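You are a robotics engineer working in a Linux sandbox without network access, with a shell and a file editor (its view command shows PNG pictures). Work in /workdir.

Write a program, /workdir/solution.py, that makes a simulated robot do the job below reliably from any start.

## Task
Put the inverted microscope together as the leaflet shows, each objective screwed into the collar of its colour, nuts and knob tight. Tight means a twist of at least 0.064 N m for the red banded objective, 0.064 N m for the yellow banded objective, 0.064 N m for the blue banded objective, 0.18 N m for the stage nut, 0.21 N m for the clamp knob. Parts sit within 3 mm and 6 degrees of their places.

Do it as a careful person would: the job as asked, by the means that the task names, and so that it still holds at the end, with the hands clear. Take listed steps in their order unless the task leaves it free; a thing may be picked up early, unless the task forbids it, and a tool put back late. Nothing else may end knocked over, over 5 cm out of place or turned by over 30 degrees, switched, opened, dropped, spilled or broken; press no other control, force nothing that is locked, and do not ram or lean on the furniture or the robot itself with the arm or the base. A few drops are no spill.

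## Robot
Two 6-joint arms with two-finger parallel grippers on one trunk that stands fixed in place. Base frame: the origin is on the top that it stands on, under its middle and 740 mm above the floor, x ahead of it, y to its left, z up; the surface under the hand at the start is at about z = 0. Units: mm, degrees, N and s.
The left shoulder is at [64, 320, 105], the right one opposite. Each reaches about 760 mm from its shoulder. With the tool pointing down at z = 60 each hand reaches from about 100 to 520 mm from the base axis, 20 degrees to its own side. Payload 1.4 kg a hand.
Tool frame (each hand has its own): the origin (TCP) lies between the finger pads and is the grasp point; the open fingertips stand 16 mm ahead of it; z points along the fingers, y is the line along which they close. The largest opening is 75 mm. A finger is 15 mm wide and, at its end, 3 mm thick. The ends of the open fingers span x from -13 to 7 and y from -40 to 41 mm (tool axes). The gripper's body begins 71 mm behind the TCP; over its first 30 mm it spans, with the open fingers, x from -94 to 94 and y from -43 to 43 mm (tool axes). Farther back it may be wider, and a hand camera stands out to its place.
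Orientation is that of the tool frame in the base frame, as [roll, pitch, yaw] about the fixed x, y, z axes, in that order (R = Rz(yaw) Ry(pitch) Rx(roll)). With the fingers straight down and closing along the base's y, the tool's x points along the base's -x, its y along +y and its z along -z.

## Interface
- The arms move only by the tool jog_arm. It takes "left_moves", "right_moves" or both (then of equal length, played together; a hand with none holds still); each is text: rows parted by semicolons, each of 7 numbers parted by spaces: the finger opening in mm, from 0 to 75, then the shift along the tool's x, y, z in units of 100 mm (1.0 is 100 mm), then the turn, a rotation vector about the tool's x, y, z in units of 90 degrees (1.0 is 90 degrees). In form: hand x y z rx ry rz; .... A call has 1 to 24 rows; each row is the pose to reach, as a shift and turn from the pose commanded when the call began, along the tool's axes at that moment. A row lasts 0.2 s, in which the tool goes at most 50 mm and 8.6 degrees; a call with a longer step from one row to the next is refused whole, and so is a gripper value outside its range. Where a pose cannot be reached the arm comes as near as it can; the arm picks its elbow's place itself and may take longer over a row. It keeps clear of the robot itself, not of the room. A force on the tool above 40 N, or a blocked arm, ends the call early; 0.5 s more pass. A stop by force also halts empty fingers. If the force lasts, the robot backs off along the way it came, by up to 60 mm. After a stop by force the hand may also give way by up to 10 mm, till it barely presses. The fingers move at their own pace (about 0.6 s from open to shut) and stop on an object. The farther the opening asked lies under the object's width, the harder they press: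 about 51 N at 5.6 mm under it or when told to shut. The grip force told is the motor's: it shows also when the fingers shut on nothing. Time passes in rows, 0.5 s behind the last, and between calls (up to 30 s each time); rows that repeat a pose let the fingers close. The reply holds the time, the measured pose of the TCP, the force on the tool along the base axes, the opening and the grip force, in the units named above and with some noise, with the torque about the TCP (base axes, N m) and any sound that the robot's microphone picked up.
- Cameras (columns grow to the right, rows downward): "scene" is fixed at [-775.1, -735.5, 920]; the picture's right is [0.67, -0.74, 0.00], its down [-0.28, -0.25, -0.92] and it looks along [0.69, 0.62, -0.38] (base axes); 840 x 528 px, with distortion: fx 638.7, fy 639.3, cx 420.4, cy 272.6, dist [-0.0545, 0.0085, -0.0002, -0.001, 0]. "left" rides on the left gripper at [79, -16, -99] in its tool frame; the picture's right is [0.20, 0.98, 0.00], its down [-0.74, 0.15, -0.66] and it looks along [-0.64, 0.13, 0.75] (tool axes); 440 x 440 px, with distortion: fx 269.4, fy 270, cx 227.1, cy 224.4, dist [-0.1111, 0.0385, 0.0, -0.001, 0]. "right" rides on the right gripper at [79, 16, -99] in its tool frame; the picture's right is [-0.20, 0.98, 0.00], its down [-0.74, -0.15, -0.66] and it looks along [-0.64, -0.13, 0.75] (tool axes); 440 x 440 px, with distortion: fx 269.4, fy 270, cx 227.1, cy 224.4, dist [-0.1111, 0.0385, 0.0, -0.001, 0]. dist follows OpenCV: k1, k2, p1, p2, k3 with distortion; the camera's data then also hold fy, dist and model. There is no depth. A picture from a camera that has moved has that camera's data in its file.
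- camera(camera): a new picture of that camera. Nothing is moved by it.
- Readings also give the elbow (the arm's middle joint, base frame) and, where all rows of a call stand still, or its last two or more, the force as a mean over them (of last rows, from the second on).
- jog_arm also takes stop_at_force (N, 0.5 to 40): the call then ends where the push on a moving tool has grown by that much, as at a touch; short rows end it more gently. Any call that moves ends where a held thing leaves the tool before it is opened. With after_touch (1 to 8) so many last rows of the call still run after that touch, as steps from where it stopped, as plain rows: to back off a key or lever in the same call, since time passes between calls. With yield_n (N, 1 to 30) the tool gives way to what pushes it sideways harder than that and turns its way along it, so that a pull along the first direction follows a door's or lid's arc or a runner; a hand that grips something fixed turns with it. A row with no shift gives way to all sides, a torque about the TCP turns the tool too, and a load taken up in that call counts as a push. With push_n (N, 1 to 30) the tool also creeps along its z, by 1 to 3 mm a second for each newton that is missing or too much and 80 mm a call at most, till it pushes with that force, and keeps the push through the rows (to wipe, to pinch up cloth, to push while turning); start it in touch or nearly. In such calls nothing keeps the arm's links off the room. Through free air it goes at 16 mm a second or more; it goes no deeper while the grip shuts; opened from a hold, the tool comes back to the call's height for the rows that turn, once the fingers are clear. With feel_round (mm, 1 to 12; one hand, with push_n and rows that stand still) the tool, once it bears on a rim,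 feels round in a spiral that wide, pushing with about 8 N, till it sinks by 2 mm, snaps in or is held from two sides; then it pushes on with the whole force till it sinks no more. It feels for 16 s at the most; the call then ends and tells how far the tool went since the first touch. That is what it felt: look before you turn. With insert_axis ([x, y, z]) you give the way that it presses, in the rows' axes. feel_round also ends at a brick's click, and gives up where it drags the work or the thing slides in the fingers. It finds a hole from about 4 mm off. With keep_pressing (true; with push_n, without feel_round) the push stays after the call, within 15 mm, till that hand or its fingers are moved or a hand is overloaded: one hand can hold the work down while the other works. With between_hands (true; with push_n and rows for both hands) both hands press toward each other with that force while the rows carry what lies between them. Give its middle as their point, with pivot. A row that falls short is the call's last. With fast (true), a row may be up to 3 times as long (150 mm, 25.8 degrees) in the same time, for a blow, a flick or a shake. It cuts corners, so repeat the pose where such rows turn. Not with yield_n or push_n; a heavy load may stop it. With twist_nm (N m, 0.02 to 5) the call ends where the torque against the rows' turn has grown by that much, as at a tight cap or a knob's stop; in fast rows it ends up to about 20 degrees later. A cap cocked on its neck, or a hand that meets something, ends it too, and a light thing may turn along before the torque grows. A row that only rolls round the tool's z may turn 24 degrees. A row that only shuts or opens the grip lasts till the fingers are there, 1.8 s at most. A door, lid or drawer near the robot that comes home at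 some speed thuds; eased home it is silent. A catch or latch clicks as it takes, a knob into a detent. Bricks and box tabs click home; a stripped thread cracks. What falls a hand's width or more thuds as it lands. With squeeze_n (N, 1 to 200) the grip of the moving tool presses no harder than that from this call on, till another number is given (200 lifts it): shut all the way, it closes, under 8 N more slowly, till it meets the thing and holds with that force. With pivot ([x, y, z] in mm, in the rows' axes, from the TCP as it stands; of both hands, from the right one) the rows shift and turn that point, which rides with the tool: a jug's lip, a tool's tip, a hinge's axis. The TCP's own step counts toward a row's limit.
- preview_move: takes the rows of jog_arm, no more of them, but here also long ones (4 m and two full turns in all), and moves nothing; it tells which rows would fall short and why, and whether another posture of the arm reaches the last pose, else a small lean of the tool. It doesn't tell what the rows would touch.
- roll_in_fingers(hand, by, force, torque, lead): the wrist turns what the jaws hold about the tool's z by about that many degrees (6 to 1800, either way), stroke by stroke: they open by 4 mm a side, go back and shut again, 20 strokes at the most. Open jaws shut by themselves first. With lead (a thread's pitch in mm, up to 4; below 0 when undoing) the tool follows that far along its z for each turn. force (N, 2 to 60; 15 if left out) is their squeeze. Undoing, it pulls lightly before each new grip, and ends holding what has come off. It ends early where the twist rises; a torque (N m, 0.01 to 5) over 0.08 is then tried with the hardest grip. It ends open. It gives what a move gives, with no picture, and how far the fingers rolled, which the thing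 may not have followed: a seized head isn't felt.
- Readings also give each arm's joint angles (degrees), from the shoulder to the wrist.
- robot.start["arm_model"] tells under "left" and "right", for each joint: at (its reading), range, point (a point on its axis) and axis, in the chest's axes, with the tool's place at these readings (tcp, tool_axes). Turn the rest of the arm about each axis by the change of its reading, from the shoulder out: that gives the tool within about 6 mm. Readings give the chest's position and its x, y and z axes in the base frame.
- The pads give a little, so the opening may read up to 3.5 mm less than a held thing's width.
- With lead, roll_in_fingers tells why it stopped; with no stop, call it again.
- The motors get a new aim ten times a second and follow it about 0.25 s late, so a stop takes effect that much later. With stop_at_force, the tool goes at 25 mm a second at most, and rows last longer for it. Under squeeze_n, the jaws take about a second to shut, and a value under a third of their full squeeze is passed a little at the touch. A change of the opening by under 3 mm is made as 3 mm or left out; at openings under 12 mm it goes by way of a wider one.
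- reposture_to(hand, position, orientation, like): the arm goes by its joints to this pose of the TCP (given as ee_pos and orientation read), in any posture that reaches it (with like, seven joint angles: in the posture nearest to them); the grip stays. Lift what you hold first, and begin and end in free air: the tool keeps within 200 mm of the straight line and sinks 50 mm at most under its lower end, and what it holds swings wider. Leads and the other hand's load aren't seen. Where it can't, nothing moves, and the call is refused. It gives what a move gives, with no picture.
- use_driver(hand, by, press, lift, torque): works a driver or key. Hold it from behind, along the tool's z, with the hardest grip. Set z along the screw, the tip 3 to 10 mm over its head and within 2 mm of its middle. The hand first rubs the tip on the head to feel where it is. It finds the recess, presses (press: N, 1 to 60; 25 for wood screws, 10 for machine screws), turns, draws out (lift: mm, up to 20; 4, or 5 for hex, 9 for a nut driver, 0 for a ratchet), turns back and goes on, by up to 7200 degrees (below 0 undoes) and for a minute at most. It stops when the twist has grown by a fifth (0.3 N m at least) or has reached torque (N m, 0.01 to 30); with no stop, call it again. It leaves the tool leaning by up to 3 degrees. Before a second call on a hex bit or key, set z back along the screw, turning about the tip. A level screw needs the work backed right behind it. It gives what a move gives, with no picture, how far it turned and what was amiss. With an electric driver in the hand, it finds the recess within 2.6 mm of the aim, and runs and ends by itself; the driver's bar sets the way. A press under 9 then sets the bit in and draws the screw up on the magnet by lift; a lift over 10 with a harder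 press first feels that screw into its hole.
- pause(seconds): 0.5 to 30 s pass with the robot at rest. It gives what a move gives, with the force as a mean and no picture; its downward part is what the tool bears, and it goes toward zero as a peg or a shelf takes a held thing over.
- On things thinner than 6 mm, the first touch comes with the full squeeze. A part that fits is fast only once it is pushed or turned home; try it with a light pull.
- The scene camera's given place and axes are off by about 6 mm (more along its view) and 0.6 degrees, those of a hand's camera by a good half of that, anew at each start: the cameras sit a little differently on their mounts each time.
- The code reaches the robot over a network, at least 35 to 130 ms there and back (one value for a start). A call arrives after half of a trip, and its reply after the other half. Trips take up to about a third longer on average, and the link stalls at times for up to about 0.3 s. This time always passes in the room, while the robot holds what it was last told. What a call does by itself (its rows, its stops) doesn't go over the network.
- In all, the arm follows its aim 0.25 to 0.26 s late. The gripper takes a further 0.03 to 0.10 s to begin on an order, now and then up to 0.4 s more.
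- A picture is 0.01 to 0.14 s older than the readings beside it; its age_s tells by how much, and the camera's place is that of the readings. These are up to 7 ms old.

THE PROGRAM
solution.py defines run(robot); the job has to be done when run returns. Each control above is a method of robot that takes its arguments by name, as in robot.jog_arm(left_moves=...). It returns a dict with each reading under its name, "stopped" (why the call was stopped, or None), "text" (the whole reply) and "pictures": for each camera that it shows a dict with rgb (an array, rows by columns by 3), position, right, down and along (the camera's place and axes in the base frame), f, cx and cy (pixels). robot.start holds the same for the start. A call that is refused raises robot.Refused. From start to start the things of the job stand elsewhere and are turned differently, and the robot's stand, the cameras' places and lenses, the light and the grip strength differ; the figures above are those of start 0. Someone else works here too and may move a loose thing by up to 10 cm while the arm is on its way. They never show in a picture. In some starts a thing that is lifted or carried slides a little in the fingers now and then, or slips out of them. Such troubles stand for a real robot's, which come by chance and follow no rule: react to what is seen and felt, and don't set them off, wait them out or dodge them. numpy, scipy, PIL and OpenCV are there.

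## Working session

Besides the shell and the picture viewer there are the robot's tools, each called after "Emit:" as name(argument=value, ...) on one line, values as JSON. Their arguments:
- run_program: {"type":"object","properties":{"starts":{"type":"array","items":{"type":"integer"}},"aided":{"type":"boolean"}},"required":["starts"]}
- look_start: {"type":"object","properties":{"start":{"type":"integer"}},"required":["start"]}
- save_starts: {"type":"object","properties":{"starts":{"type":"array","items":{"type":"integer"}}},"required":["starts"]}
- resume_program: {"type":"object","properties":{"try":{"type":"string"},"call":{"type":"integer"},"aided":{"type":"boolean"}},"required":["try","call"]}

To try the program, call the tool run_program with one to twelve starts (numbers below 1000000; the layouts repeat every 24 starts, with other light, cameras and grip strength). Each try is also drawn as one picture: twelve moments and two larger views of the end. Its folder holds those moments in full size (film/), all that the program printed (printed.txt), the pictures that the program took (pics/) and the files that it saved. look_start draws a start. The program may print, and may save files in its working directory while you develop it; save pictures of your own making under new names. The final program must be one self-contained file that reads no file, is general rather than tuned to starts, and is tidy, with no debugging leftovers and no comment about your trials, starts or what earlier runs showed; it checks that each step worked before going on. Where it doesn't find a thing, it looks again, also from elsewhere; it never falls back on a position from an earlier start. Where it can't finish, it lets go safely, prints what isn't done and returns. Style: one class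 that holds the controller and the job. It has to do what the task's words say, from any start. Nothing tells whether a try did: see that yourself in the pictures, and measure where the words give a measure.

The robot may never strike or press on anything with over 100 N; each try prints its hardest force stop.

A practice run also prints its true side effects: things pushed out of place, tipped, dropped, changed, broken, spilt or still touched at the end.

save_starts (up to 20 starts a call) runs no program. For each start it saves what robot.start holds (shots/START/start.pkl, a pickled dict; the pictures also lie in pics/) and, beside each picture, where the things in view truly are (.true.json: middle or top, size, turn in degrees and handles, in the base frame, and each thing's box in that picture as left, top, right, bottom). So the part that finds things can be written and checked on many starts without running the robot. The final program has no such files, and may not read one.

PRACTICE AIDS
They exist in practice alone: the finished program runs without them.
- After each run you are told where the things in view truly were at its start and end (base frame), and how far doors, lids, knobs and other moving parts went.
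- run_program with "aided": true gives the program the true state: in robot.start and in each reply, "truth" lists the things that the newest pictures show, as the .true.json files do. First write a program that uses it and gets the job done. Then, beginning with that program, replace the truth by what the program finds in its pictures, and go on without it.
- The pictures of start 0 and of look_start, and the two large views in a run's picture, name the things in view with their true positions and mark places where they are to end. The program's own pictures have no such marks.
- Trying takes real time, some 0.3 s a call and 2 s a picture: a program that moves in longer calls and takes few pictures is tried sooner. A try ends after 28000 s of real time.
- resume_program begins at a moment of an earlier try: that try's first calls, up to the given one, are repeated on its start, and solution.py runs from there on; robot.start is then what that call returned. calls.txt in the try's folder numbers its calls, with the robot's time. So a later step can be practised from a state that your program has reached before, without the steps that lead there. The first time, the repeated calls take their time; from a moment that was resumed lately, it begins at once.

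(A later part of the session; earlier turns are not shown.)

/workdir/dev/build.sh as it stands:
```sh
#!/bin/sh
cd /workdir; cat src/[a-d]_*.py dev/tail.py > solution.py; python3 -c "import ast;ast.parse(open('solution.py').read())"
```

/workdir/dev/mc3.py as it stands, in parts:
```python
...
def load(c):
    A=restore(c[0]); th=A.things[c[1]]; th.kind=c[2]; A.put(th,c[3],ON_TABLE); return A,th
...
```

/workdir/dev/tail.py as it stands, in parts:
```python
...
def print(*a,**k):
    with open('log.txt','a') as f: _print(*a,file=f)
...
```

Emit:
resume_program(try="045_start22", call=428)

```text
start 22: the program ran to its end; ended at 1401 s after 169 calls; force stops 0; side effects: none; picture: runs/049_start22/film.png
truly, at the start (base frame, mm): microscope stand middle [302.0, 297.0, 66.0], turned -106.0 degrees; nosepiece middle [237.0, 539.0, 13.0], turned -97.0 degrees; stage plate middle [215.0, 8.0, 5.0], turned -92.0 degrees; dish ring middle [356.0, 526.0, 9.0], turned -54.0 degrees; culture dish middle [223.0, -145.0, 7.0], turned -55.0 degrees; lamp pillar middle [346.0, -180.0, 91.0], turned -120.0 degrees; lamp arm middle [388.0, -59.0, 11.0], turned -100.0 degrees; condenser middle [522.0, 516.0, 24.0], turned -79.0 degrees; light filter middle [127.0, -111.0, 7.0], turned -94.0 degrees; lamp housing middle [481.0, 591.0, 25.0], turned -92.0 degrees; eyepiece middle [263.0, 622.0, 27.0], turned -101.0 degrees; eyecup middle [383.0, 605.0, 10.0], turned -95.0 degrees; eyepiece middle [561.0, 592.0, 27.0], turned -102.0 degrees; eyecup middle [416.0, 703.0, 10.0], turned -91.0 degrees; red banded objective middle [215.0, 626.0, 17.0], turned -95.0 degrees; blue banded objective middle [91.0, 592.0, 23.0], turned -83.0 degrees
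truly, at the end (base frame, mm): microscope stand middle [302.0, 297.0, 66.0], turned -106.0 degrees; nosepiece middle [292.0, 262.0, 65.0], turned -108.0 degrees; stage plate middle [300.0, 290.0, 115.0], turned -106.0 degrees; dish ring middle [356.0, 526.0, 9.0], turned -54.0 degrees; lamp pillar middle [346.0, -180.0, 91.0], turned -120.0 degrees; lamp arm middle [388.0, -59.0, 11.0], turned -100.0 degrees; condenser middle [522.0, 516.0, 24.0], turned -79.0 degrees; light filter middle [127.0, -111.0, 7.0], turned -94.0 degrees; eyepiece middle [263.0, 622.0, 27.0], turned -101.0 degrees; eyecup middle [383.0, 605.0, 10.0], turned -95.0 degrees; eyepiece middle [561.0, 592.0, 27.0], turned -102.0 degrees; eyecup middle [416.0, 703.0, 10.0], turned -91.0 degrees; yellow banded objective middle [310.0, 241.0, 80.0], turned 171.0 degrees; blue banded objective middle [264.0, 257.0, 83.0], turned 172.0 degrees; stage nut middle [221.0, 242.0, 127.0], turned -153.0 degrees; stage nut middle [378.0, 337.0, 127.0], turned -77.0 degrees
real time 677 cpu 103
```

```bash
cd /workdir; grep "CK\|FOUND\|turned\|plan \|tight:" runs/049_start22/log.txt | cut -c1-150
```

```text
[338 1062s] FOUND stage nut on its side 0.63 [480.24 212.4   -0.   -95.44] ['stage nut on its side 0.63', 'stage nut on its side 0.63', 'stage nut on 
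[338 1062s] plan stage nut on its side left cost 107.93 pitch 28 width 14.0 skew 25 [-16.  24. 100.  33.  16. -32.]
[342 1085s] CK TROUBLE the stage nut on its side is not where it was
[347 1093s] FOUND stage nut on its side 0.63 [480.44 213.08  -0.   -93.06] ['stage nut on its side 0.54', 'stage nut on its side 0.63']
[349 1098s] plan stage nut on its side left cost 95.61 pitch 28 width 14.0 skew 25 [-16.  25. 100.  34.  17. -35.]
[360 1144s] CK stage nut on its side brought
[367 1155s] CK stage nut on its side relayed
[367 1155s] plan stage nut on its side left cost 6.07 pitch 45 width 26 skew 0 [-57.  -4. 143.  -3.   1.   0.]
[378 1183s] CK stage nut brought
[385 1194s] CK stage nut tipped
[385 1194s] plan stage nut left cost 22.26 pitch 21 width 26 skew 0 [-53.  13. 114.  32.   2.  -5.]
[398 1221s] CK stage nut 2 brought
[408 1234s] CK stage nut 2 on thread
The stage nut 2 is tight: the wrist reads 0.39 N m.
[475 1397s] CK stage nut 2 tight
[479 1401s] CK stage nut 2 done
```

```bash
cd /workdir; cp -r src src_050; sh dev/build.sh; ls dev/script.py 2>&1
```

```text
ls: cannot access 'dev/script.py': No such file or directory
```

Emit:
run_program(starts=[59,75,76,77,78,46,70,47,44,45,74,61])

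```text
start 59: the program ran to its end; ended at 2174 s after 1017 calls; force stops 0; side effects: none; picture: runs/050_start59/film.png
truly, at the start (base frame, mm): microscope stand middle [245.0, 291.0, 66.0], turned -88.0 degrees; nosepiece middle [258.0, 519.0, 13.0], turned -94.0 degrees; stage plate middle [236.0, 10.0, 5.0], turned -73.0 degrees; culture dish middle [304.0, -129.0, 7.0], turned -111.0 degrees; lamp pillar middle [374.0, -154.0, 91.0], turned -103.0 degrees; lamp arm middle [477.0, -77.0, 11.0], turned -84.0 degrees; condenser middle [486.0, 529.0, 24.0], turned -93.0 degrees; light filter middle [180.0, -131.0, 7.0], turned -69.0 degrees; lamp housing middle [466.0, 603.0, 25.0], turned -63.0 degrees; eyepiece middle [264.0, 610.0, 27.0], turned -94.0 degrees; eyecup middle [372.0, 639.0, 10.0], turned -79.0 degrees; eyepiece middle [439.0, 679.0, 27.0], turned -80.0 degrees; eyecup middle [349.0, 714.0, 10.0], turned -95.0 degrees; red banded objective middle [211.0, 621.0, 17.0], turned -112.0 degrees; yellow banded objective middle [151.0, 541.0, 20.0], turned -128.0 degrees; blue banded objective middle [174.0, 678.0, 23.0], turned -51.0 degrees
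truly, at the end (base frame, mm): microscope stand middle [244.0, 291.0, 66.0], turned -88.0 degrees; nosepiece middle [246.0, 254.0, 65.0], turned -91.0 degrees; stage plate middle [245.0, 282.0, 115.0], turned -89.0 degrees; dish ring middle [244.0, 282.0, 122.0], turned -126.0 degrees; culture dish middle [245.0, 281.0, 132.0], turned -55.0 degrees; lamp arm middle [246.0, 231.0, 206.0], turned -89.0 degrees; condenser middle [245.0, 283.0, 198.0], turned 112.0 degrees; lamp housing middle [245.0, 284.0, 235.0], turned -99.0 degrees; eyepiece middle [273.0, 425.0, 126.0], turned -103.0 degrees; eyecup middle [272.0, 437.0, 150.0], turned -73.0 degrees; eyepiece middle [209.0, 423.0, 126.0], turned 104.0 degrees; eyecup middle [208.0, 435.0, 150.0], turned -88.0 degrees; yellow banded objective middle [270.0, 240.0, 80.0], turned 141.0 degrees; blue banded objective middle [221.0, 241.0, 83.0], turned -145.0 degrees; stage nut middle [305.0, 352.0, 127.0], turned -80.0 degrees; stage nut middle [185.0, 213.0, 127.0], turned -126.0 degrees
real time 4010 cpu 357

start 75: the program ran to its end; ended at 1995 s after 929 calls; force stops 0; side effects: none; picture: runs/050_start75/film.png
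truly, at the start (base frame, mm): microscope stand middle [297.0, 296.0, 66.0], turned -102.0 degrees; nosepiece middle [207.0, 545.0, 13.0], turned -90.0 degrees; stage plate middle [220.0, 2.0, 5.0], turned -105.0 degrees; dish ring middle [309.0, 535.0, 9.0], turned -111.0 degrees; culture dish middle [368.0, -53.0, 7.0], turned -124.0 degrees; lamp pillar middle [372.0, -163.0, 91.0], turned -103.0 degrees; lamp arm middle [483.0, -75.0, 11.0], turned -86.0 degrees; condenser middle [433.0, 518.0, 24.0], turned -104.0 degrees; light filter middle [158.0, -154.0, 7.0], turned -95.0 degrees; lamp housing middle [540.0, 592.0, 25.0], turned -94.0 degrees; eyepiece middle [267.0, 644.0, 27.0], turned -66.0 degrees; eyecup middle [425.0, 614.0, 10.0], turned -72.0 degrees; eyepiece middle [533.0, 665.0, 27.0], turned -79.0 degrees; yellow banded objective middle [254.0, 699.0, 20.0], turned -95.0 degrees; blue banded objective middle [93.0, 653.0, 23.0], turned -51.0 degrees; stage nut middle [375.0, 66.0, 7.0], turned -79.0 degrees
truly, at the end (base frame, mm): microscope stand middle [299.0, 331.0, 66.0], turned -108.0 degrees; nosepiece middle [288.0, 297.0, 65.0], turned -110.0 degrees; stage plate middle [296.0, 324.0, 115.0], turned -108.0 degrees; dish ring middle [296.0, 323.0, 122.0], turned -124.0 degrees; culture dish middle [296.0, 323.0, 132.0], turned -62.0 degrees; lamp pillar middle [262.0, 217.0, 141.0], turned -108.0 degrees; lamp arm middle [281.0, 274.0, 206.0], turned -109.0 degrees; lamp housing middle [298.0, 324.0, 235.0], turned -119.0 degrees; eyepiece middle [311.0, 468.0, 126.0], turned -69.0 degrees; eyecup middle [375.0, 459.0, 150.0], turned -74.0 degrees; eyepiece middle [371.0, 448.0, 126.0], turned -85.0 degrees; eyecup middle [314.0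, 479.0, 150.0], turned -78.0 degrees; blue banded objective middle [260.0, 292.0, 83.0], turned -154.0 degrees; stage nut middle [217.0, 279.0, 127.0], turned -102.0 degrees; clamp knob middle [262.0, 217.0, 225.0], turned 155.0 degrees; tube cap middle [311.0, -675.0, 227.0], turned 25.0 degrees
real time 3933 cpu 281

start 76: the program ran to its end; ended at 1906 s after 932 calls; force stops 0; side effects: none; picture: runs/050_start76/film.png
truly, at the start (base frame, mm): microscope stand middle [240.0, 286.0, 66.0], turned -91.0 degrees; nosepiece middle [261.0, 547.0, 13.0], turned -90.0 degrees; stage plate middle [274.0, 3.0, 5.0], turned -96.0 degrees; dish ring middle [407.0, 516.0, 9.0], turned -98.0 degrees; culture dish middle [255.0, -149.0, 7.0], turned -75.0 degrees; lamp pillar middle [349.0, -171.0, 91.0], turned -102.0 degrees; lamp arm middle [528.0, -51.0, 11.0], turned -117.0 degrees; condenser middle [376.0, 440.0, 24.0], turned -85.0 degrees; light filter middle [112.0, -85.0, 7.0], turned -91.0 degrees; lamp housing middle [498.0, 554.0, 25.0], turned -80.0 degrees; eyepiece middle [309.0, 628.0, 27.0], turned -93.0 degrees; eyecup middle [388.0, 628.0, 10.0], turned -92.0 degrees; eyepiece middle [568.0, 615.0, 27.0], turned -100.0 degrees; eyecup middle [476.0, 649.0, 10.0], turned -61.0 degrees; red banded objective middle [263.0, 629.0, 17.0], turned -82.0 degrees; yellow banded objective middle [161.0, 550.0, 20.0], turned -102.0 degrees
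truly, at the end (base frame, mm): microscope stand middle [240.0, 286.0, 66.0], turned -91.0 degrees; nosepiece middle [240.0, 249.0, 65.0], turned -94.0 degrees; stage plate middle [241.0, 276.0, 115.0], turned -91.0 degrees; dish ring middle [241.0, 277.0, 122.0], turned -130.0 degrees; culture dish middle [242.0, 276.0, 132.0], turned -10.0 degrees; lamp pillar middle [238.0, 165.0, 141.0], turned -91.0 degrees; lamp arm middle [239.0, 226.0, 206.0], turned -92.0 degrees; condenser middle [241.0, 278.0, 198.0], turned -175.0 degrees; lamp housing middle [242.0, 278.0, 235.0], turned -106.0 degrees; eyepiece middle [276.0, 418.0, 126.0], turned -100.0 degrees; eyecup middle [276.0, 429.0, 150.0], turned -85.0 degrees; eyepiece middle [212.0, 419.0, 126.0], turned -71.0 degrees; eyecup middle [212.0, 431.0, 150.0], turned -46.0 degrees; yellow banded objective middle [263.0, 234.0, 80.0], turned 167.0 degrees; blue banded objective middle [215.0, 237.0, 83.0], turned -167.0 degrees; stage nut middle [304.0, 343.0, 127.0], turned -79.0 degrees
real time 3660 cpu 248

start 77: the program ran to its end; ended at 1843 s after 870 calls; force stops 0; side effects: none; picture: runs/050_start77/film.png
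truly, at the start (base frame, mm): microscope stand middle [289.0, 298.0, 66.0], turned -89.0 degrees; stage plate middle [243.0, 13.0, 5.0], turned -107.0 degrees; dish ring middle [358.0, 494.0, 9.0], turned -90.0 degrees; culture dish middle [382.0, -69.0, 7.0], turned -112.0 degrees; lamp pillar middle [378.0, -155.0, 91.0], turned -100.0 degrees; lamp arm middle [462.0, -52.0, 11.0], turned -93.0 degrees; condenser middle [433.0, 519.0, 24.0], turned -122.0 degrees; light filter middle [227.0, -132.0, 7.0], turned -74.0 degrees; lamp housing middle [495.0, 603.0, 25.0], turned -86.0 degrees; eyepiece middle [301.0, 633.0, 27.0], turned -97.0 degrees; eyepiece middle [553.0, 666.0, 27.0], turned -100.0 degrees; eyecup middle [360.0, 733.0, 10.0], turned -102.0 degrees; red banded objective middle [106.0, 626.0, 17.0], turned -86.0 degrees; yellow banded objective middle [232.0, 670.0, 20.0], turned -113.0 degrees; blue banded objective middle [189.0, 674.0, 23.0], turned -82.0 degrees; stage nut middle [397.0, 71.0, 7.0], turned -71.0 degrees
truly, at the end (base frame, mm): microscope stand middle [289.0, 298.0, 66.0], turned -89.0 degrees; nosepiece middle [289.0, 261.0, 65.0], turned -91.0 degrees; stage plate middle [290.0, 288.0, 115.0], turned -89.0 degrees; dish ring middle [290.0, 288.0, 122.0], turned 166.0 degrees; culture dish middle [290.0, 288.0, 132.0], turned -68.0 degrees; lamp pillar middle [291.0, 177.0, 141.0], turned -89.0 degrees; lamp arm middle [290.0, 237.0, 206.0], turned -89.0 degrees; condenser middle [290.0, 290.0, 198.0], turned -126.0 degrees; lamp housing middle [290.0, 290.0, 235.0], turned -109.0 degrees; eyepiece middle [255.0, 430.0, 126.0], turned -89.0 degrees; eyecup middle [319.0, 443.0, 150.0], turned -92.0 degrees; eyepiece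 middle [319.0, 431.0, 126.0], turned -93.0 degrees; eyecup middle [254.0, 442.0, 150.0], turned -106.0 degrees; yellow banded objective middle [313.0, 247.0, 80.0], turned -162.0 degrees; blue banded objective middle [265.0, 248.0, 83.0], turned -158.0 degrees; stage nut middle [350.0, 358.0, 127.0], turned -65.0 degrees
real time 3717 cpu 270

start 78: the program ran to its end; ended at 1793 s after 890 calls; force stops 0; side effects: none; picture: runs/050_start78/film.png
truly, at the start (base frame, mm): microscope stand middle [251.0, 290.0, 66.0], turned -94.0 degrees; nosepiece middle [171.0, 545.0, 13.0], turned -94.0 degrees; stage plate middle [185.0, 8.0, 5.0], turned -101.0 degrees; dish ring middle [356.0, 545.0, 9.0], turned -77.0 degrees; culture dish middle [279.0, -126.0, 7.0], turned -107.0 degrees; lamp pillar middle [347.0, -177.0, 91.0], turned -94.0 degrees; lamp arm middle [440.0, -57.0, 11.0], turned -126.0 degrees; condenser middle [405.0, 453.0, 24.0], turned -84.0 degrees; light filter middle [220.0, -157.0, 7.0], turned -64.0 degrees; lamp housing middle [512.0, 549.0, 25.0], turned -115.0 degrees; eyepiece middle [346.0, 756.0, 27.0], turned -126.0 degrees; eyecup middle [266.0, 720.0, 10.0], turned -96.0 degrees; red banded objective middle [258.0, 594.0, 17.0], turned -103.0 degrees; yellow banded objective middle [235.0, 664.0, 20.0], turned -85.0 degrees; blue banded objective middle [91.0, 608.0, 23.0], turned -114.0 degrees; stage nut middle [382.0, 192.0, 7.0], turned -93.0 degrees
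truly, at the end (base frame, mm): microscope stand middle [251.0, 290.0, 66.0], turned -94.0 degrees; nosepiece middle [248.0, 254.0, 65.0], turned -96.0 degrees; stage plate middle [251.0, 281.0, 115.0], turned -94.0 degrees; dish ring middle [251.0, 280.0, 122.0], turned -109.0 degrees; culture dish middle [251.0, 280.0, 132.0], turned -51.0 degrees; lamp pillar middle [242.0, 170.0, 141.0], turned -94.0 degrees; lamp arm middle [247.0, 230.0, 206.0], turned -95.0 degrees; condenser middle [251.0, 282.0, 198.0], turned -67.0 degrees; lamp housing middle [251.0, 283.0, 235.0], turned -147.0 degrees; eyepiece middle [293.0, 420.0, 126.0], turned -94.0 degrees; eyecup middle [294.0, 432.0, 150.0], turned -47.0 degrees; eyepiece middle [229.0, 425.0, 126.0], turned -128.0 degrees; eyecup middle [230.0, 437.0, 150.0], turned -107.0 degrees; yellow banded objective middle [270.0, 237.0, 80.0], turned -169.0 degrees; blue banded objective middle [222.0, 242.0, 83.0], turned 147.0 degrees; stage nut middle [317.0, 344.0, 127.0], turned -142.0 degrees
real time 3671 cpu 257

start 46: the program ran to its end; ended at 1686 s after 828 calls; force stops 0; side effects: none; picture: runs/050_start46/film.png
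truly, at the start (base frame, mm): microscope stand middle [302.0, 297.0, 66.0], turned -106.0 degrees; nosepiece middle [237.0, 539.0, 13.0], turned -97.0 degrees; stage plate middle [215.0, 8.0, 5.0], turned -92.0 degrees; dish ring middle [356.0, 526.0, 9.0], turned -54.0 degrees; culture dish middle [223.0, -145.0, 7.0], turned -55.0 degrees; lamp pillar middle [346.0, -180.0, 91.0], turned -120.0 degrees; lamp arm middle [388.0, -59.0, 11.0], turned -100.0 degrees; condenser middle [522.0, 516.0, 24.0], turned -79.0 degrees; light filter middle [127.0, -111.0, 7.0], turned -94.0 degrees; lamp housing middle [481.0, 591.0, 25.0], turned -92.0 degrees; eyepiece middle [263.0, 622.0, 27.0], turned -101.0 degrees; eyecup middle [383.0, 605.0, 10.0], turned -95.0 degrees; eyepiece middle [561.0, 592.0, 27.0], turned -102.0 degrees; eyecup middle [416.0, 703.0, 10.0], turned -91.0 degrees; red banded objective middle [215.0, 626.0, 17.0], turned -95.0 degrees; yellow banded objective middle [264.0, 690.0, 20.0], turned -115.0 degrees
truly, at the end (base frame, mm): microscope stand middle [302.0, 297.0, 66.0], turned -106.0 degrees; nosepiece middle [292.0, 262.0, 65.0], turned -108.0 degrees; stage plate middle [299.0, 290.0, 115.0], turned -106.0 degrees; dish ring middle [299.0, 291.0, 122.0], turned -72.0 degrees; lamp pillar middle [268.0, 182.0, 141.0], turned -106.0 degrees; lamp arm middle [285.0, 240.0, 206.0], turned -107.0 degrees; lamp housing middle [301.0, 290.0, 235.0], turned -124.0 degrees; eyepiece middle [309.0, 434.0, 126.0], turned -119.0 degrees; eyecup middle [374.0, 427.0, 150.0], turned -97.0 degrees; eyepiece middle [370.0, 416.0, 126.0], turned -101.0 degrees; eyecup middle [312.0, 445.0, 150.0], turned -87.0 degrees; yellow banded objective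 middle [310.0, 241.0, 80.0], turned 158.0 degrees; stage nut middle [221.0, 242.0, 127.0], turned -165.0 degrees; stage nut middle [378.0, 337.0, 127.0], turned -68.0 degrees; clamp knob middle [268.0, 182.0, 225.0], turned 146.0 degrees; tube cap middle [311.0, -675.0, 227.0], turned 25.0 degrees
real time 3284 cpu 228

start 70: the program ran to its end; ended at 1793 s after 839 calls; force stops 0; side effects: none; picture: runs/050_start70/film.png
truly, at the start (base frame, mm): microscope stand middle [302.0, 297.0, 66.0], turned -106.0 degrees; nosepiece middle [237.0, 539.0, 13.0], turned -97.0 degrees; stage plate middle [215.0, 8.0, 5.0], turned -92.0 degrees; dish ring middle [356.0, 526.0, 9.0], turned -54.0 degrees; culture dish middle [223.0, -145.0, 7.0], turned -55.0 degrees; lamp pillar middle [346.0, -180.0, 91.0], turned -120.0 degrees; lamp arm middle [388.0, -59.0, 11.0], turned -100.0 degrees; condenser middle [522.0, 516.0, 24.0], turned -79.0 degrees; light filter middle [127.0, -111.0, 7.0], turned -94.0 degrees; lamp housing middle [481.0, 591.0, 25.0], turned -92.0 degrees; eyepiece middle [263.0, 622.0, 27.0], turned -101.0 degrees; eyecup middle [383.0, 605.0, 10.0], turned -95.0 degrees; eyepiece middle [561.0, 592.0, 27.0], turned -102.0 degrees; eyecup middle [416.0, 703.0, 10.0], turned -91.0 degrees; red banded objective middle [215.0, 626.0, 17.0], turned -95.0 degrees; yellow banded objective middle [264.0, 690.0, 20.0], turned -115.0 degrees
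truly, at the end (base frame, mm): microscope stand middle [302.0, 297.0, 66.0], turned -106.0 degrees; nosepiece middle [292.0, 262.0, 65.0], turned -108.0 degrees; stage plate middle [299.0, 290.0, 115.0], turned -106.0 degrees; dish ring middle [299.0, 290.0, 122.0], turned -71.0 degrees; culture dish middle [299.0, 290.0, 132.0], turned 8.0 degrees; lamp pillar middle [268.0, 182.0, 141.0], turned -106.0 degrees; lamp arm middle [286.0, 240.0, 206.0], turned -107.0 degrees; lamp housing middle [301.0, 290.0, 235.0], turned -126.0 degrees; eyepiece middle [309.0, 434.0, 126.0], turned -112.0 degrees; eyecup middle [374.0, 427.0, 150.0], turned -105.0 degrees; eyepiece middle [370.0, 416.0, 126.0], turned -100.0 degrees; eyecup middle [312.0, 445.0, 150.0], turned -88.0 degrees; blue banded objective middle [264.0, 257.0, 83.0], turned 176.0 degrees; stage nut middle [378.0, 337.0, 127.0], turned -102.0 degrees; stage nut middle [221.0, 242.0, 127.0], turned -95.0 degrees; clamp knob middle [268.0, 182.0, 225.0], turned 137.0 degrees
real time 3514 cpu 290

start 47: the program ran to its end; ended at 1835 s after 886 calls; force stops 0; side effects: none; picture: runs/050_start47/film.png
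truly, at the start (base frame, mm): microscope stand middle [279.0, 291.0, 66.0], turned -109.0 degrees; nosepiece middle [124.0, 521.0, 13.0], turned -94.0 degrees; stage plate middle [257.0, 12.0, 5.0], turned -96.0 degrees; culture dish middle [249.0, -131.0, 7.0], turned -87.0 degrees; lamp pillar middle [269.0, -182.0, 91.0], turned -86.0 degrees; lamp arm middle [408.0, -65.0, 11.0], turned -110.0 degrees; condenser middle [424.0, 521.0, 24.0], turned -98.0 degrees; light filter middle [124.0, -137.0, 7.0], turned -116.0 degrees; lamp housing middle [496.0, 579.0, 25.0], turned -105.0 degrees; eyepiece middle [295.0, 617.0, 27.0], turned -125.0 degrees; eyepiece middle [447.0, 716.0, 27.0], turned -103.0 degrees; red banded objective middle [209.0, 496.0, 17.0], turned -107.0 degrees; yellow banded objective middle [240.0, 684.0, 20.0], turned -116.0 degrees; blue banded objective middle [95.0, 664.0, 23.0], turned -115.0 degrees; stage nut middle [447.0, 149.0, 7.0], turned -111.0 degrees; stage nut middle [414.0, 86.0, 7.0], turned -126.0 degrees
truly, at the end (base frame, mm): microscope stand middle [279.0, 291.0, 66.0], turned -109.0 degrees; nosepiece middle [267.0, 256.0, 65.0], turned -111.0 degrees; stage plate middle [276.0, 283.0, 115.0], turned -109.0 degrees; dish ring middle [277.0, 283.0, 122.0], turned -126.0 degrees; culture dish middle [277.0, 284.0, 132.0], turned -19.0 degrees; lamp pillar middle [239.0, 177.0, 141.0], turned -109.0 degrees; lamp arm middle [259.0, 234.0, 206.0], turned -109.0 degrees; lamp housing middle [277.0, 283.0, 235.0], turned -131.0 degrees; eyepiece middle [292.0, 427.0, 126.0], turned -138.0 degrees; eyecup middle [296.0, 438.0, 150.0], turned -75.0 degrees; eyepiece middle [353.0, 406.0, 126.0], turned -121.0 degrees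; eyecup middle [357.0, 417.0, 150.0], turned -101.0 degrees; blue banded objective middle [239.0, 252.0, 83.0], turned 154.0 degrees; stage nut middle [195.0, 239.0, 127.0], turned -143.0 degrees; clamp knob middle [240.0, 177.0, 225.0], turned -168.0 degrees; tube cap middle [311.0, -675.0, 227.0], turned 25.0 degrees
real time 3647 cpu 246

start 44: the program ran to its end; ended at 1777 s after 863 calls; force stops 0; side effects: none; picture: runs/050_start44/film.png
truly, at the start (base frame, mm): microscope stand middle [252.0, 300.0, 66.0], turned -85.0 degrees; nosepiece middle [126.0, 527.0, 13.0], turned -69.0 degrees; stage plate middle [261.0, 10.0, 5.0], turned -72.0 degrees; dish ring middle [357.0, 508.0, 9.0], turned -98.0 degrees; culture dish middle [308.0, -142.0, 7.0], turned -73.0 degrees; lamp pillar middle [370.0, -148.0, 91.0], turned -78.0 degrees; lamp arm middle [457.0, -75.0, 11.0], turned -80.0 degrees; condenser middle [433.0, 513.0, 24.0], turned -72.0 degrees; light filter middle [199.0, -130.0, 7.0], turned -120.0 degrees; lamp housing middle [518.0, 572.0, 25.0], turned -92.0 degrees; eyepiece middle [439.0, 577.0, 27.0], turned -105.0 degrees; eyecup middle [335.0, 620.0, 10.0], turned -53.0 degrees; eyepiece middle [546.0, 654.0, 27.0], turned -75.0 degrees; eyecup middle [479.0, 672.0, 10.0], turned -75.0 degrees; red banded objective middle [229.0, 629.0, 17.0], turned -103.0 degrees; yellow banded objective middle [280.0, 536.0, 20.0], turned -69.0 degrees
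truly, at the end (base frame, mm): microscope stand middle [252.0, 300.0, 66.0], turned -85.0 degrees; nosepiece middle [255.0, 264.0, 65.0], turned -87.0 degrees; stage plate middle [253.0, 292.0, 115.0], turned -85.0 degrees; dish ring middle [253.0, 291.0, 122.0], turned -109.0 degrees; culture dish middle [253.0, 291.0, 132.0], turned -59.0 degrees; lamp pillar middle [262.0, 180.0, 141.0], turned 95.0 degrees; lamp arm middle [257.0, 240.0, 206.0], turned -85.0 degrees; lamp housing middle [254.0, 293.0, 235.0], turned -135.0 degrees; eyepiece middle [274.0, 436.0, 126.0], turned -93.0 degrees; eyecup middle [273.0, 447.0, 150.0], turned -35.0 degrees; eyepiece middle [210.0, 430.0, 126.0], turned -37.0 degrees; eyecup middle [209.0, 442.0, 150.0], turned -37.0 degrees; stage nut middle [197.0, 220.0, 127.0], turned -109.0 degrees; clamp knob middle [262.0, 181.0, 225.0], turned 131.0 degrees; tube cap middle [272.0, -679.0, 227.0], turned -22.0 degrees; tube cap middle [232.0, -684.0, 227.0], turned -6.0 degrees
real time 3493 cpu 280

start 45: the program ran to its end; ended at 1798 s after 833 calls; force stops 0; side effects: none; picture: runs/050_start45/film.png
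truly, at the start (base frame, mm): microscope stand middle [310.0, 307.0, 66.0], turned -77.0 degrees; nosepiece middle [204.0, 544.0, 13.0], turned -89.0 degrees; stage plate middle [243.0, 15.0, 5.0], turned -113.0 degrees; dish ring middle [325.0, 558.0, 9.0], turned -96.0 degrees; culture dish middle [197.0, -124.0, 7.0], turned -87.0 degrees; lamp pillar middle [335.0, -134.0, 91.0], turned -93.0 degrees; lamp arm middle [467.0, -92.0, 11.0], turned -109.0 degrees; condenser middle [440.0, 521.0, 24.0], turned -94.0 degrees; light filter middle [110.0, -130.0, 7.0], turned -109.0 degrees; lamp housing middle [564.0, 557.0, 25.0], turned -87.0 degrees; eyepiece middle [256.0, 654.0, 27.0], turned -77.0 degrees; eyecup middle [420.0, 589.0, 10.0], turned -103.0 degrees; eyepiece middle [480.0, 655.0, 27.0], turned -73.0 degrees; eyecup middle [350.0, 626.0, 10.0], turned -85.0 degrees; red banded objective middle [116.0, 627.0, 17.0], turned -61.0 degrees; yellow banded objective middle [206.0, 672.0, 20.0], turned -106.0 degrees
truly, at the end (base frame, mm): microscope stand middle [310.0, 307.0, 66.0], turned -77.0 degrees; nosepiece middle [318.0, 271.0, 65.0], turned -79.0 degrees; stage plate middle [312.0, 298.0, 115.0], turned -77.0 degrees; dish ring middle [311.0, 299.0, 122.0], turned -135.0 degrees; culture dish middle [310.0, 299.0, 132.0], turned -24.0 degrees; lamp pillar middle [336.0, 189.0, 141.0], turned -77.0 degrees; lamp arm middle [323.0, 248.0, 206.0], turned -78.0 degrees; condenser middle [312.0, 299.0, 198.0], turned -93.0 degrees; lamp housing middle [313.0, 299.0, 235.0], turned -86.0 degrees; eyepiece middle [250.0, 429.0, 126.0], turned -71.0 degrees; eyecup middle [247.0, 441.0, 150.0], turned -79.0 degrees; eyepiece middle [312.0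, 443.0, 126.0], turned -45.0 degrees; eyecup middle [310.0, 454.0, 150.0], turned -75.0 degrees; blue banded objective middle [297.0, 253.0, 83.0], turned -173.0 degrees; stage nut middle [357.0, 378.0, 127.0], turned -94.0 degrees; stage nut middle [266.0, 219.0, 127.0], turned -101.0 degrees
real time 3586 cpu 255

start 74: the program ran to its end; ended at 1665 s after 801 calls; force stops 0; side effects: none; picture: runs/050_start74/film.png
truly, at the start (base frame, mm): microscope stand middle [308.0, 295.0, 66.0], turned -74.0 degrees; nosepiece middle [220.0, 548.0, 13.0], turned -81.0 degrees; stage plate middle [211.0, 1.0, 5.0], turned -75.0 degrees; dish ring middle [320.0, 509.0, 9.0], turned -87.0 degrees; culture dish middle [205.0, -155.0, 7.0], turned -83.0 degrees; lamp pillar middle [380.0, -172.0, 91.0], turned -114.0 degrees; lamp arm middle [457.0, -85.0, 11.0], turned -100.0 degrees; condenser middle [442.0, 538.0, 24.0], turned -110.0 degrees; light filter middle [341.0, -39.0, 7.0], turned -109.0 degrees; lamp housing middle [494.0, 618.0, 25.0], turned -119.0 degrees; eyepiece middle [322.0, 606.0, 27.0], turned -129.0 degrees; eyecup middle [424.0, 605.0, 10.0], turned -98.0 degrees; eyepiece middle [461.0, 693.0, 27.0], turned -99.0 degrees; eyecup middle [349.0, 680.0, 10.0], turned -115.0 degrees; red banded objective middle [273.0, 658.0, 17.0], turned -84.0 degrees; yellow banded objective middle [270.0, 699.0, 20.0], turned -100.0 degrees
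truly, at the end (base frame, mm): microscope stand middle [308.0, 295.0, 66.0], turned -74.0 degrees; nosepiece middle [318.0, 260.0, 65.0], turned -77.0 degrees; stage plate middle [310.0, 286.0, 115.0], turned -74.0 degrees; dish ring middle [310.0, 286.0, 122.0], turned 146.0 degrees; lamp pillar middle [341.0, 179.0, 141.0], turned -74.0 degrees; lamp arm middle [325.0, 237.0, 206.0], turned -75.0 degrees; lamp housing middle [312.0, 287.0, 235.0], turned -142.0 degrees; eyepiece middle [241.0, 414.0, 126.0], turned -126.0 degrees; eyecup middle [300.0, 443.0, 150.0], turned -77.0 degrees; eyepiece middle [303.0, 431.0, 126.0], turned -86.0 degrees; eyecup middle [238.0, 425.0, 150.0], turned -99.0 degrees; stage nut middle [352.0, 368.0, 127.0], turned -46.0 degrees; stage nut middle [269.0, 205.0, 127.0], turned -98.0 degrees; clamp knob middle [341.0, 179.0, 225.0], turned 145.0 degrees; tube cap middle [311.0, -675.0, 227.0], turned 25.0 degrees; tube cap middle [272.0, -679.0, 227.0], turned -22.0 degrees
real time 3305 cpu 225

start 61: the program ran to its end; ended at 1878 s after 870 calls; force stops 0; side effects: none; picture: runs/050_start61/film.png
truly, at the start (base frame, mm): microscope stand middle [327.0, 278.0, 66.0], turned -89.0 degrees; nosepiece middle [217.0, 551.0, 13.0], turned -94.0 degrees; stage plate middle [281.0, 27.0, 5.0], turned -92.0 degrees; dish ring middle [327.0, 494.0, 9.0], turned -65.0 degrees; culture dish middle [419.0, -133.0, 7.0], turned -102.0 degrees; lamp pillar middle [350.0, -112.0, 91.0], turned -91.0 degrees; lamp arm middle [531.0, -50.0, 11.0], turned -61.0 degrees; condenser middle [459.0, 437.0, 24.0], turned -97.0 degrees; light filter middle [144.0, -10.0, 7.0], turned -115.0 degrees; lamp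 housing middle [506.0, 594.0, 25.0], turned -62.0 degrees; eyepiece middle [242.0, 631.0, 27.0], turned -82.0 degrees; eyecup middle [482.0, 519.0, 10.0], turned -91.0 degrees; red banded objective middle [188.0, 654.0, 17.0], turned -88.0 degrees; yellow banded objective middle [249.0, 680.0, 20.0], turned -58.0 degrees; blue banded objective middle [115.0, 578.0, 23.0], turned -126.0 degrees; stage nut middle [449.0, 173.0, 7.0], turned -95.0 degrees
truly, at the end (base frame, mm): microscope stand middle [327.0, 278.0, 66.0], turned -89.0 degrees; nosepiece middle [328.0, 242.0, 65.0], turned -91.0 degrees; stage plate middle [327.0, 270.0, 115.0], turned -89.0 degrees; dish ring middle [327.0, 270.0, 122.0], turned -91.0 degrees; culture dish middle [327.0, 270.0, 132.0], turned -48.0 degrees; lamp pillar middle [330.0, 158.0, 141.0], turned -89.0 degrees; lamp arm middle [329.0, 218.0, 206.0], turned -89.0 degrees; condenser middle [328.0, 270.0, 198.0], turned -79.0 degrees; lamp housing middle [329.0, 271.0, 235.0], turned -100.0 degrees; eyepiece middle [293.0, 410.0, 126.0], turned -96.0 degrees; eyecup middle [292.0, 422.0, 150.0], turned -51.0 degrees; eyepiece middle [356.0, 412.0, 126.0], turned -114.0 degrees; eyecup middle [356.0, 423.0, 150.0], turned -127.0 degrees; yellow banded objective middle [352.0, 227.0, 80.0], turned -130.0 degrees; blue banded objective middle [304.0, 228.0, 83.0], turned 147.0 degrees; stage nut middle [267.0, 201.0, 127.0], turned -33.0 degrees
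real time 3558 cpu 316
```

```bash
cd /workdir; for d in runs/050_*; do echo "== $d: $(grep -c 'is tight' $d/log.txt) tight [$(grep 'is tight' $d/log.txt | sed 's/.*reads \([0-9.]*\) N.*/\1/' | tr '\n' ' ')] $(grep 'put together\|Not done' $d/log.txt) relays $(grep -c ' relay ' $d/log.txt) maxlined $(awk '/CK .* brought/{n=0} / lined /{n++; if(n>m)m=n} END{print m}' $d/log.txt)"; grep "CK TROUBLE\|turned \|Traceback" $d/log.txt | cut -c1-130; done
```

```text
== runs/050_start44: 6 tight [0.40 0.34 0.40 0.37 0.33 0.37 ] The microscope is put together. relays 2 maxlined 1
[475 1074s] CK TROUBLE the lamp pillar is not where it was
== runs/050_start45: 6 tight [0.22 0.27 0.29 0.41 0.33 0.34 ] The microscope is put together. relays 0 maxlined 4
[34 114s] turned lamp pillar lamp pillar 0.73 0.82
== runs/050_start46: 6 tight [0.31 0.22 0.24 0.36 0.38 0.39 ] The microscope is put together. relays 0 maxlined 1
[42 114s] CK TROUBLE a part slipped out of the fingers
[260 577s] CK TROUBLE a part slipped out of the fingers
== runs/050_start47: 6 tight [0.25 0.30 0.37 0.37 0.35 0.39 ] The microscope is put together. relays 1 maxlined 1
[530 1175s] CK TROUBLE a part slipped out of the fingers
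== runs/050_start59: 6 tight [0.32 0.29 0.23 0.38 0.34 0.38 ] The microscope is put together. relays 4 maxlined 2
[215 496s] CK TROUBLE a part slipped out of the fingers
[736 1608s] CK TROUBLE a part slipped out of the fingers
[862 1857s] CK TROUBLE a part slipped out of the fingers
== runs/050_start61: 6 tight [0.29 0.30 0.29 0.33 0.37 0.37 ] The microscope is put together. relays 3 maxlined 2
[491 1163s] CK TROUBLE the culture dish is not where it was
== runs/050_start70: 6 tight [0.22 0.27 0.24 0.36 0.34 0.37 ] The microscope is put together. relays 2 maxlined 1
[617 1348s] CK TROUBLE the condenser is not where it was
== runs/050_start74: 6 tight [0.29 0.34 0.22 0.37 0.33 0.38 ] The microscope is put together. relays 0 maxlined 2
[20 59s] turned lamp pillar lamp pillar 0.6 0.68
[35 99s] turned lamp pillar lamp pillar 0.63 0.76
[750 1582s] CK TROUBLE the eyecup is not where it was
== runs/050_start75: 6 tight [0.22 0.35 0.25 0.40 0.34 0.38 ] The microscope is put together. relays 2 maxlined 3
[205 499s] CK TROUBLE the fingers met something beside the stage plate
[210 505s] CK TROUBLE the stage plate is not where it was
[444 1031s] CK TROUBLE the fingers met something beside the dish ring
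== runs/050_start76: 6 tight [0.38 0.35 0.30 0.36 0.39 0.40 ] The microscope is put together. relays 1 maxlined 2
[621 1330s] CK TROUBLE the clamp knob is not where it was
== runs/050_start77: 6 tight [0.24 0.22 0.32 0.35 0.36 0.38 ] The microscope is put together. relays 1 maxlined 2
[42 117s] CK TROUBLE a part slipped out of the fingers
== runs/050_start78: 6 tight [0.23 0.22 0.30 0.36 0.34 0.36 ] The microscope is put together. relays 1 maxlined 2
[237 546s] CK TROUBLE a part slipped out of the fingers
```

```bash
cd /workdir; cat > dev/u25.py <<'EOF'
import pickle,sys,numpy as np
L=pickle.load(open(f'/workdir/runs/{sys.argv[1]}/looks.pkl','rb')); last=None
for l in L:
    for k,F,c,m in l['things']:
        if k=='stand' and m is not None:
            p=np.r_[F[:2,3],np.degrees(np.arctan2(F[1,0],F[0,0]))]
            if last is None or abs(p-last).max()>2.5: print(l['n'],p.round(1),round(m,2)); last=p
EOF
python3 dev/u25.py 050_start75; grep -n "^\[19[0-9] \|^\[20[0-9] \|^\[21[0-9] \|  \[19[0-9]\]\|  \[20[0-9]\]" runs/050_start75/log.txt | cut -c1-200; grep "^\[43[5-9] \|^\[44[0-9] \|^\[45[0-5] \|  \[44[0-9]\]" runs/050_start75/log.txt | cut -c1-200
```

```text
11 [ 288.3  288.1 -101.9] 0.86
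42 [ 287.3  282.7 -103.5] 0.79
232 [ 290.3  318.9 -109.5] 0.79
179:[190 463s] stroke 4 182 1.4 [ 0.78 -0.51  1.08] [ 0.9 -1.   5.6] 0.04 21.3
180:   [192] TEXT ['stopped in row 23 (left hand): the torque grew by the amount asked; the commanded pose is now the measured one']
181:[192 475s] stroke 5 164 1.02 [0.23 0.12 0.01] [-1.2  0.1  0.9] 0.0 21.3
182:[193 477s]    tighten 165.0 [0.04 0.08 0.11]
183:[194 478s]    tighten 166.61 [-0.01  0.1   0.13]
184:[195 480s]    tighten 169.1 [0.03 0.14 0.17]
185:[196 481s]    tighten 170.49 [0.02 0.18 0.24]
186:[197 483s]    tighten 172.49 [-0.09  0.09  0.27]
188:[197 483s] CK blue objective tight
189:[201 487s] look left 53/61 s1 blue70
190:[201 487s] inspected [-0.    0.    1.01  0.24 -0.32  0.  ] 0.7
191:[201 487s] CK blue objective done
192:[201 487s] plan stage plate left cost 21.45 pitch 14 width 57.5 skew 0 [-56.   8. 119.  41.   9. -42.]
193:[201 487s] travel left [[-23.  -9. 113.  74.   1.  43.] [-35. -10. 103.  69.   3.  -7.] [-56.   4. 108.  56.   9. -42.]] 11 [ 4.91 28.15] 20
194:[204 494s] look left 301/363 s11 plate76 nut69 pillar67 arm84
195:   [205] TEXT ['stopped in row 7 (left hand): the force on the tool changed by as much as was asked; the commanded pose now li']
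196:[205 499s] CK TROUBLE the fingers met something beside the stage plate
198:[208 503s] plan stage plate left cost 21.41 pitch 14 width 57.5 skew 0 [-56.   8. 119.  41.   9. -41.]
199:[208 503s] travel left [[-56.   4. 106.  59.   8. -42.] [-56.   4. 108.  56.   9. -41.]] 1 [37.55 28.14] 20
200:[210 505s] look left 154/187 s5 plate6 nut73 pillar61 arm84
201:[210 505s] forget stage plate
202:[210 505s] CK TROUBLE the stage plate is not where it was
204:[213 512s] travel left [[-55.   4. 104.  61.   8. -42.] [-66.  -4. 113.  47.  -6.  11.]] 1 [45. 45.] 20
205:[215 516s] look left 89/102 s2 dish65 arm78 filter55
206:[215 516s] FOUND stage plate 0.73 [149.47  31.57  -0.    74.3 ] []
207:[215 516s] travel left [[-66.  -4. 113.  47.  -5.  11.] [-72. -28. 126.  75.  18. -75.]] 1 [45. 45.] 20
208:[217 522s] look left 351/476 s5 stand66 nosepiece40 yellow55 plate73 dish80 arm80
209:[217 522s] plan stage plate left cost 21.78 pitch 14 width 57.5 skew 0 [-63.  -4. 132.  42.  10. -49.]
210:[217 522s] travel left [[-70. -28. 126.  74.  17. -72.] [-67. -23. 121.  68.  14. -56.] [-63.  -8. 120.  58.  10. -49.]] 3 [45.   15.77] 20
[435 1014s]    tighten 22.86 [0.15 0.04 0.32]
[436 1015s]    tighten 26.38 [ 0.23 -0.01  0.38]
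[436 1015s] CK stage nut 2 tight
[440 1020s] look left 45/51 s2 nut66
[440 1020s] inspected [ 0.14 -0.23  0.09  0.24  0.1  -0.  ] 0.66
[440 1020s] CK stage nut 2 done
[440 1020s] plan dish ring left cost 33.2 pitch 7 width 58 skew 0 [ 43.  21. 101.  50.  -2.  16.]
[440 1020s] travel left [[ -8. -27. 114.  78.   2. -10.] [ 29.  -5.  80.  75.  -5.  37.] [ 43.  18.  90.  64.  -2.  16.]] 75 [16.23 26.26] 20
[443 1028s] look left 407/500 s18 stand74 ring67 condenser79 housing75 eyepiece79 eyepiece71 eyecup82 eyecup76
   [444] TEXT ['stopped in row 4 (left hand): the force on the tool changed by as much as was asked; the commanded pose now li']
[444 1031s] CK TROUBLE the fingers met something beside the dish ring
[447 1035s] plan dish ring left cost 33.48 pitch 7 width 58 skew 0 [ 43.  21. 101.  50.  -2.  16.]
[447 1035s] travel left [[43. 18. 88. 67. -2. 16.] [43. 18. 90. 64. -2. 16.]] 1 [15.09 13.23] 20
[449 1038s] look left 362/460 s5 ring65 housing76 eyepiece82 eyepiece72 eyecup80
[451 1042s] look left 218/303 s2 ring51 eyepiece67 eyecup81
[454 1047s] gripped 55.6 58 [-4.02  0.52 -0.01 -0.02 -0.9   0.08] 50.7
```

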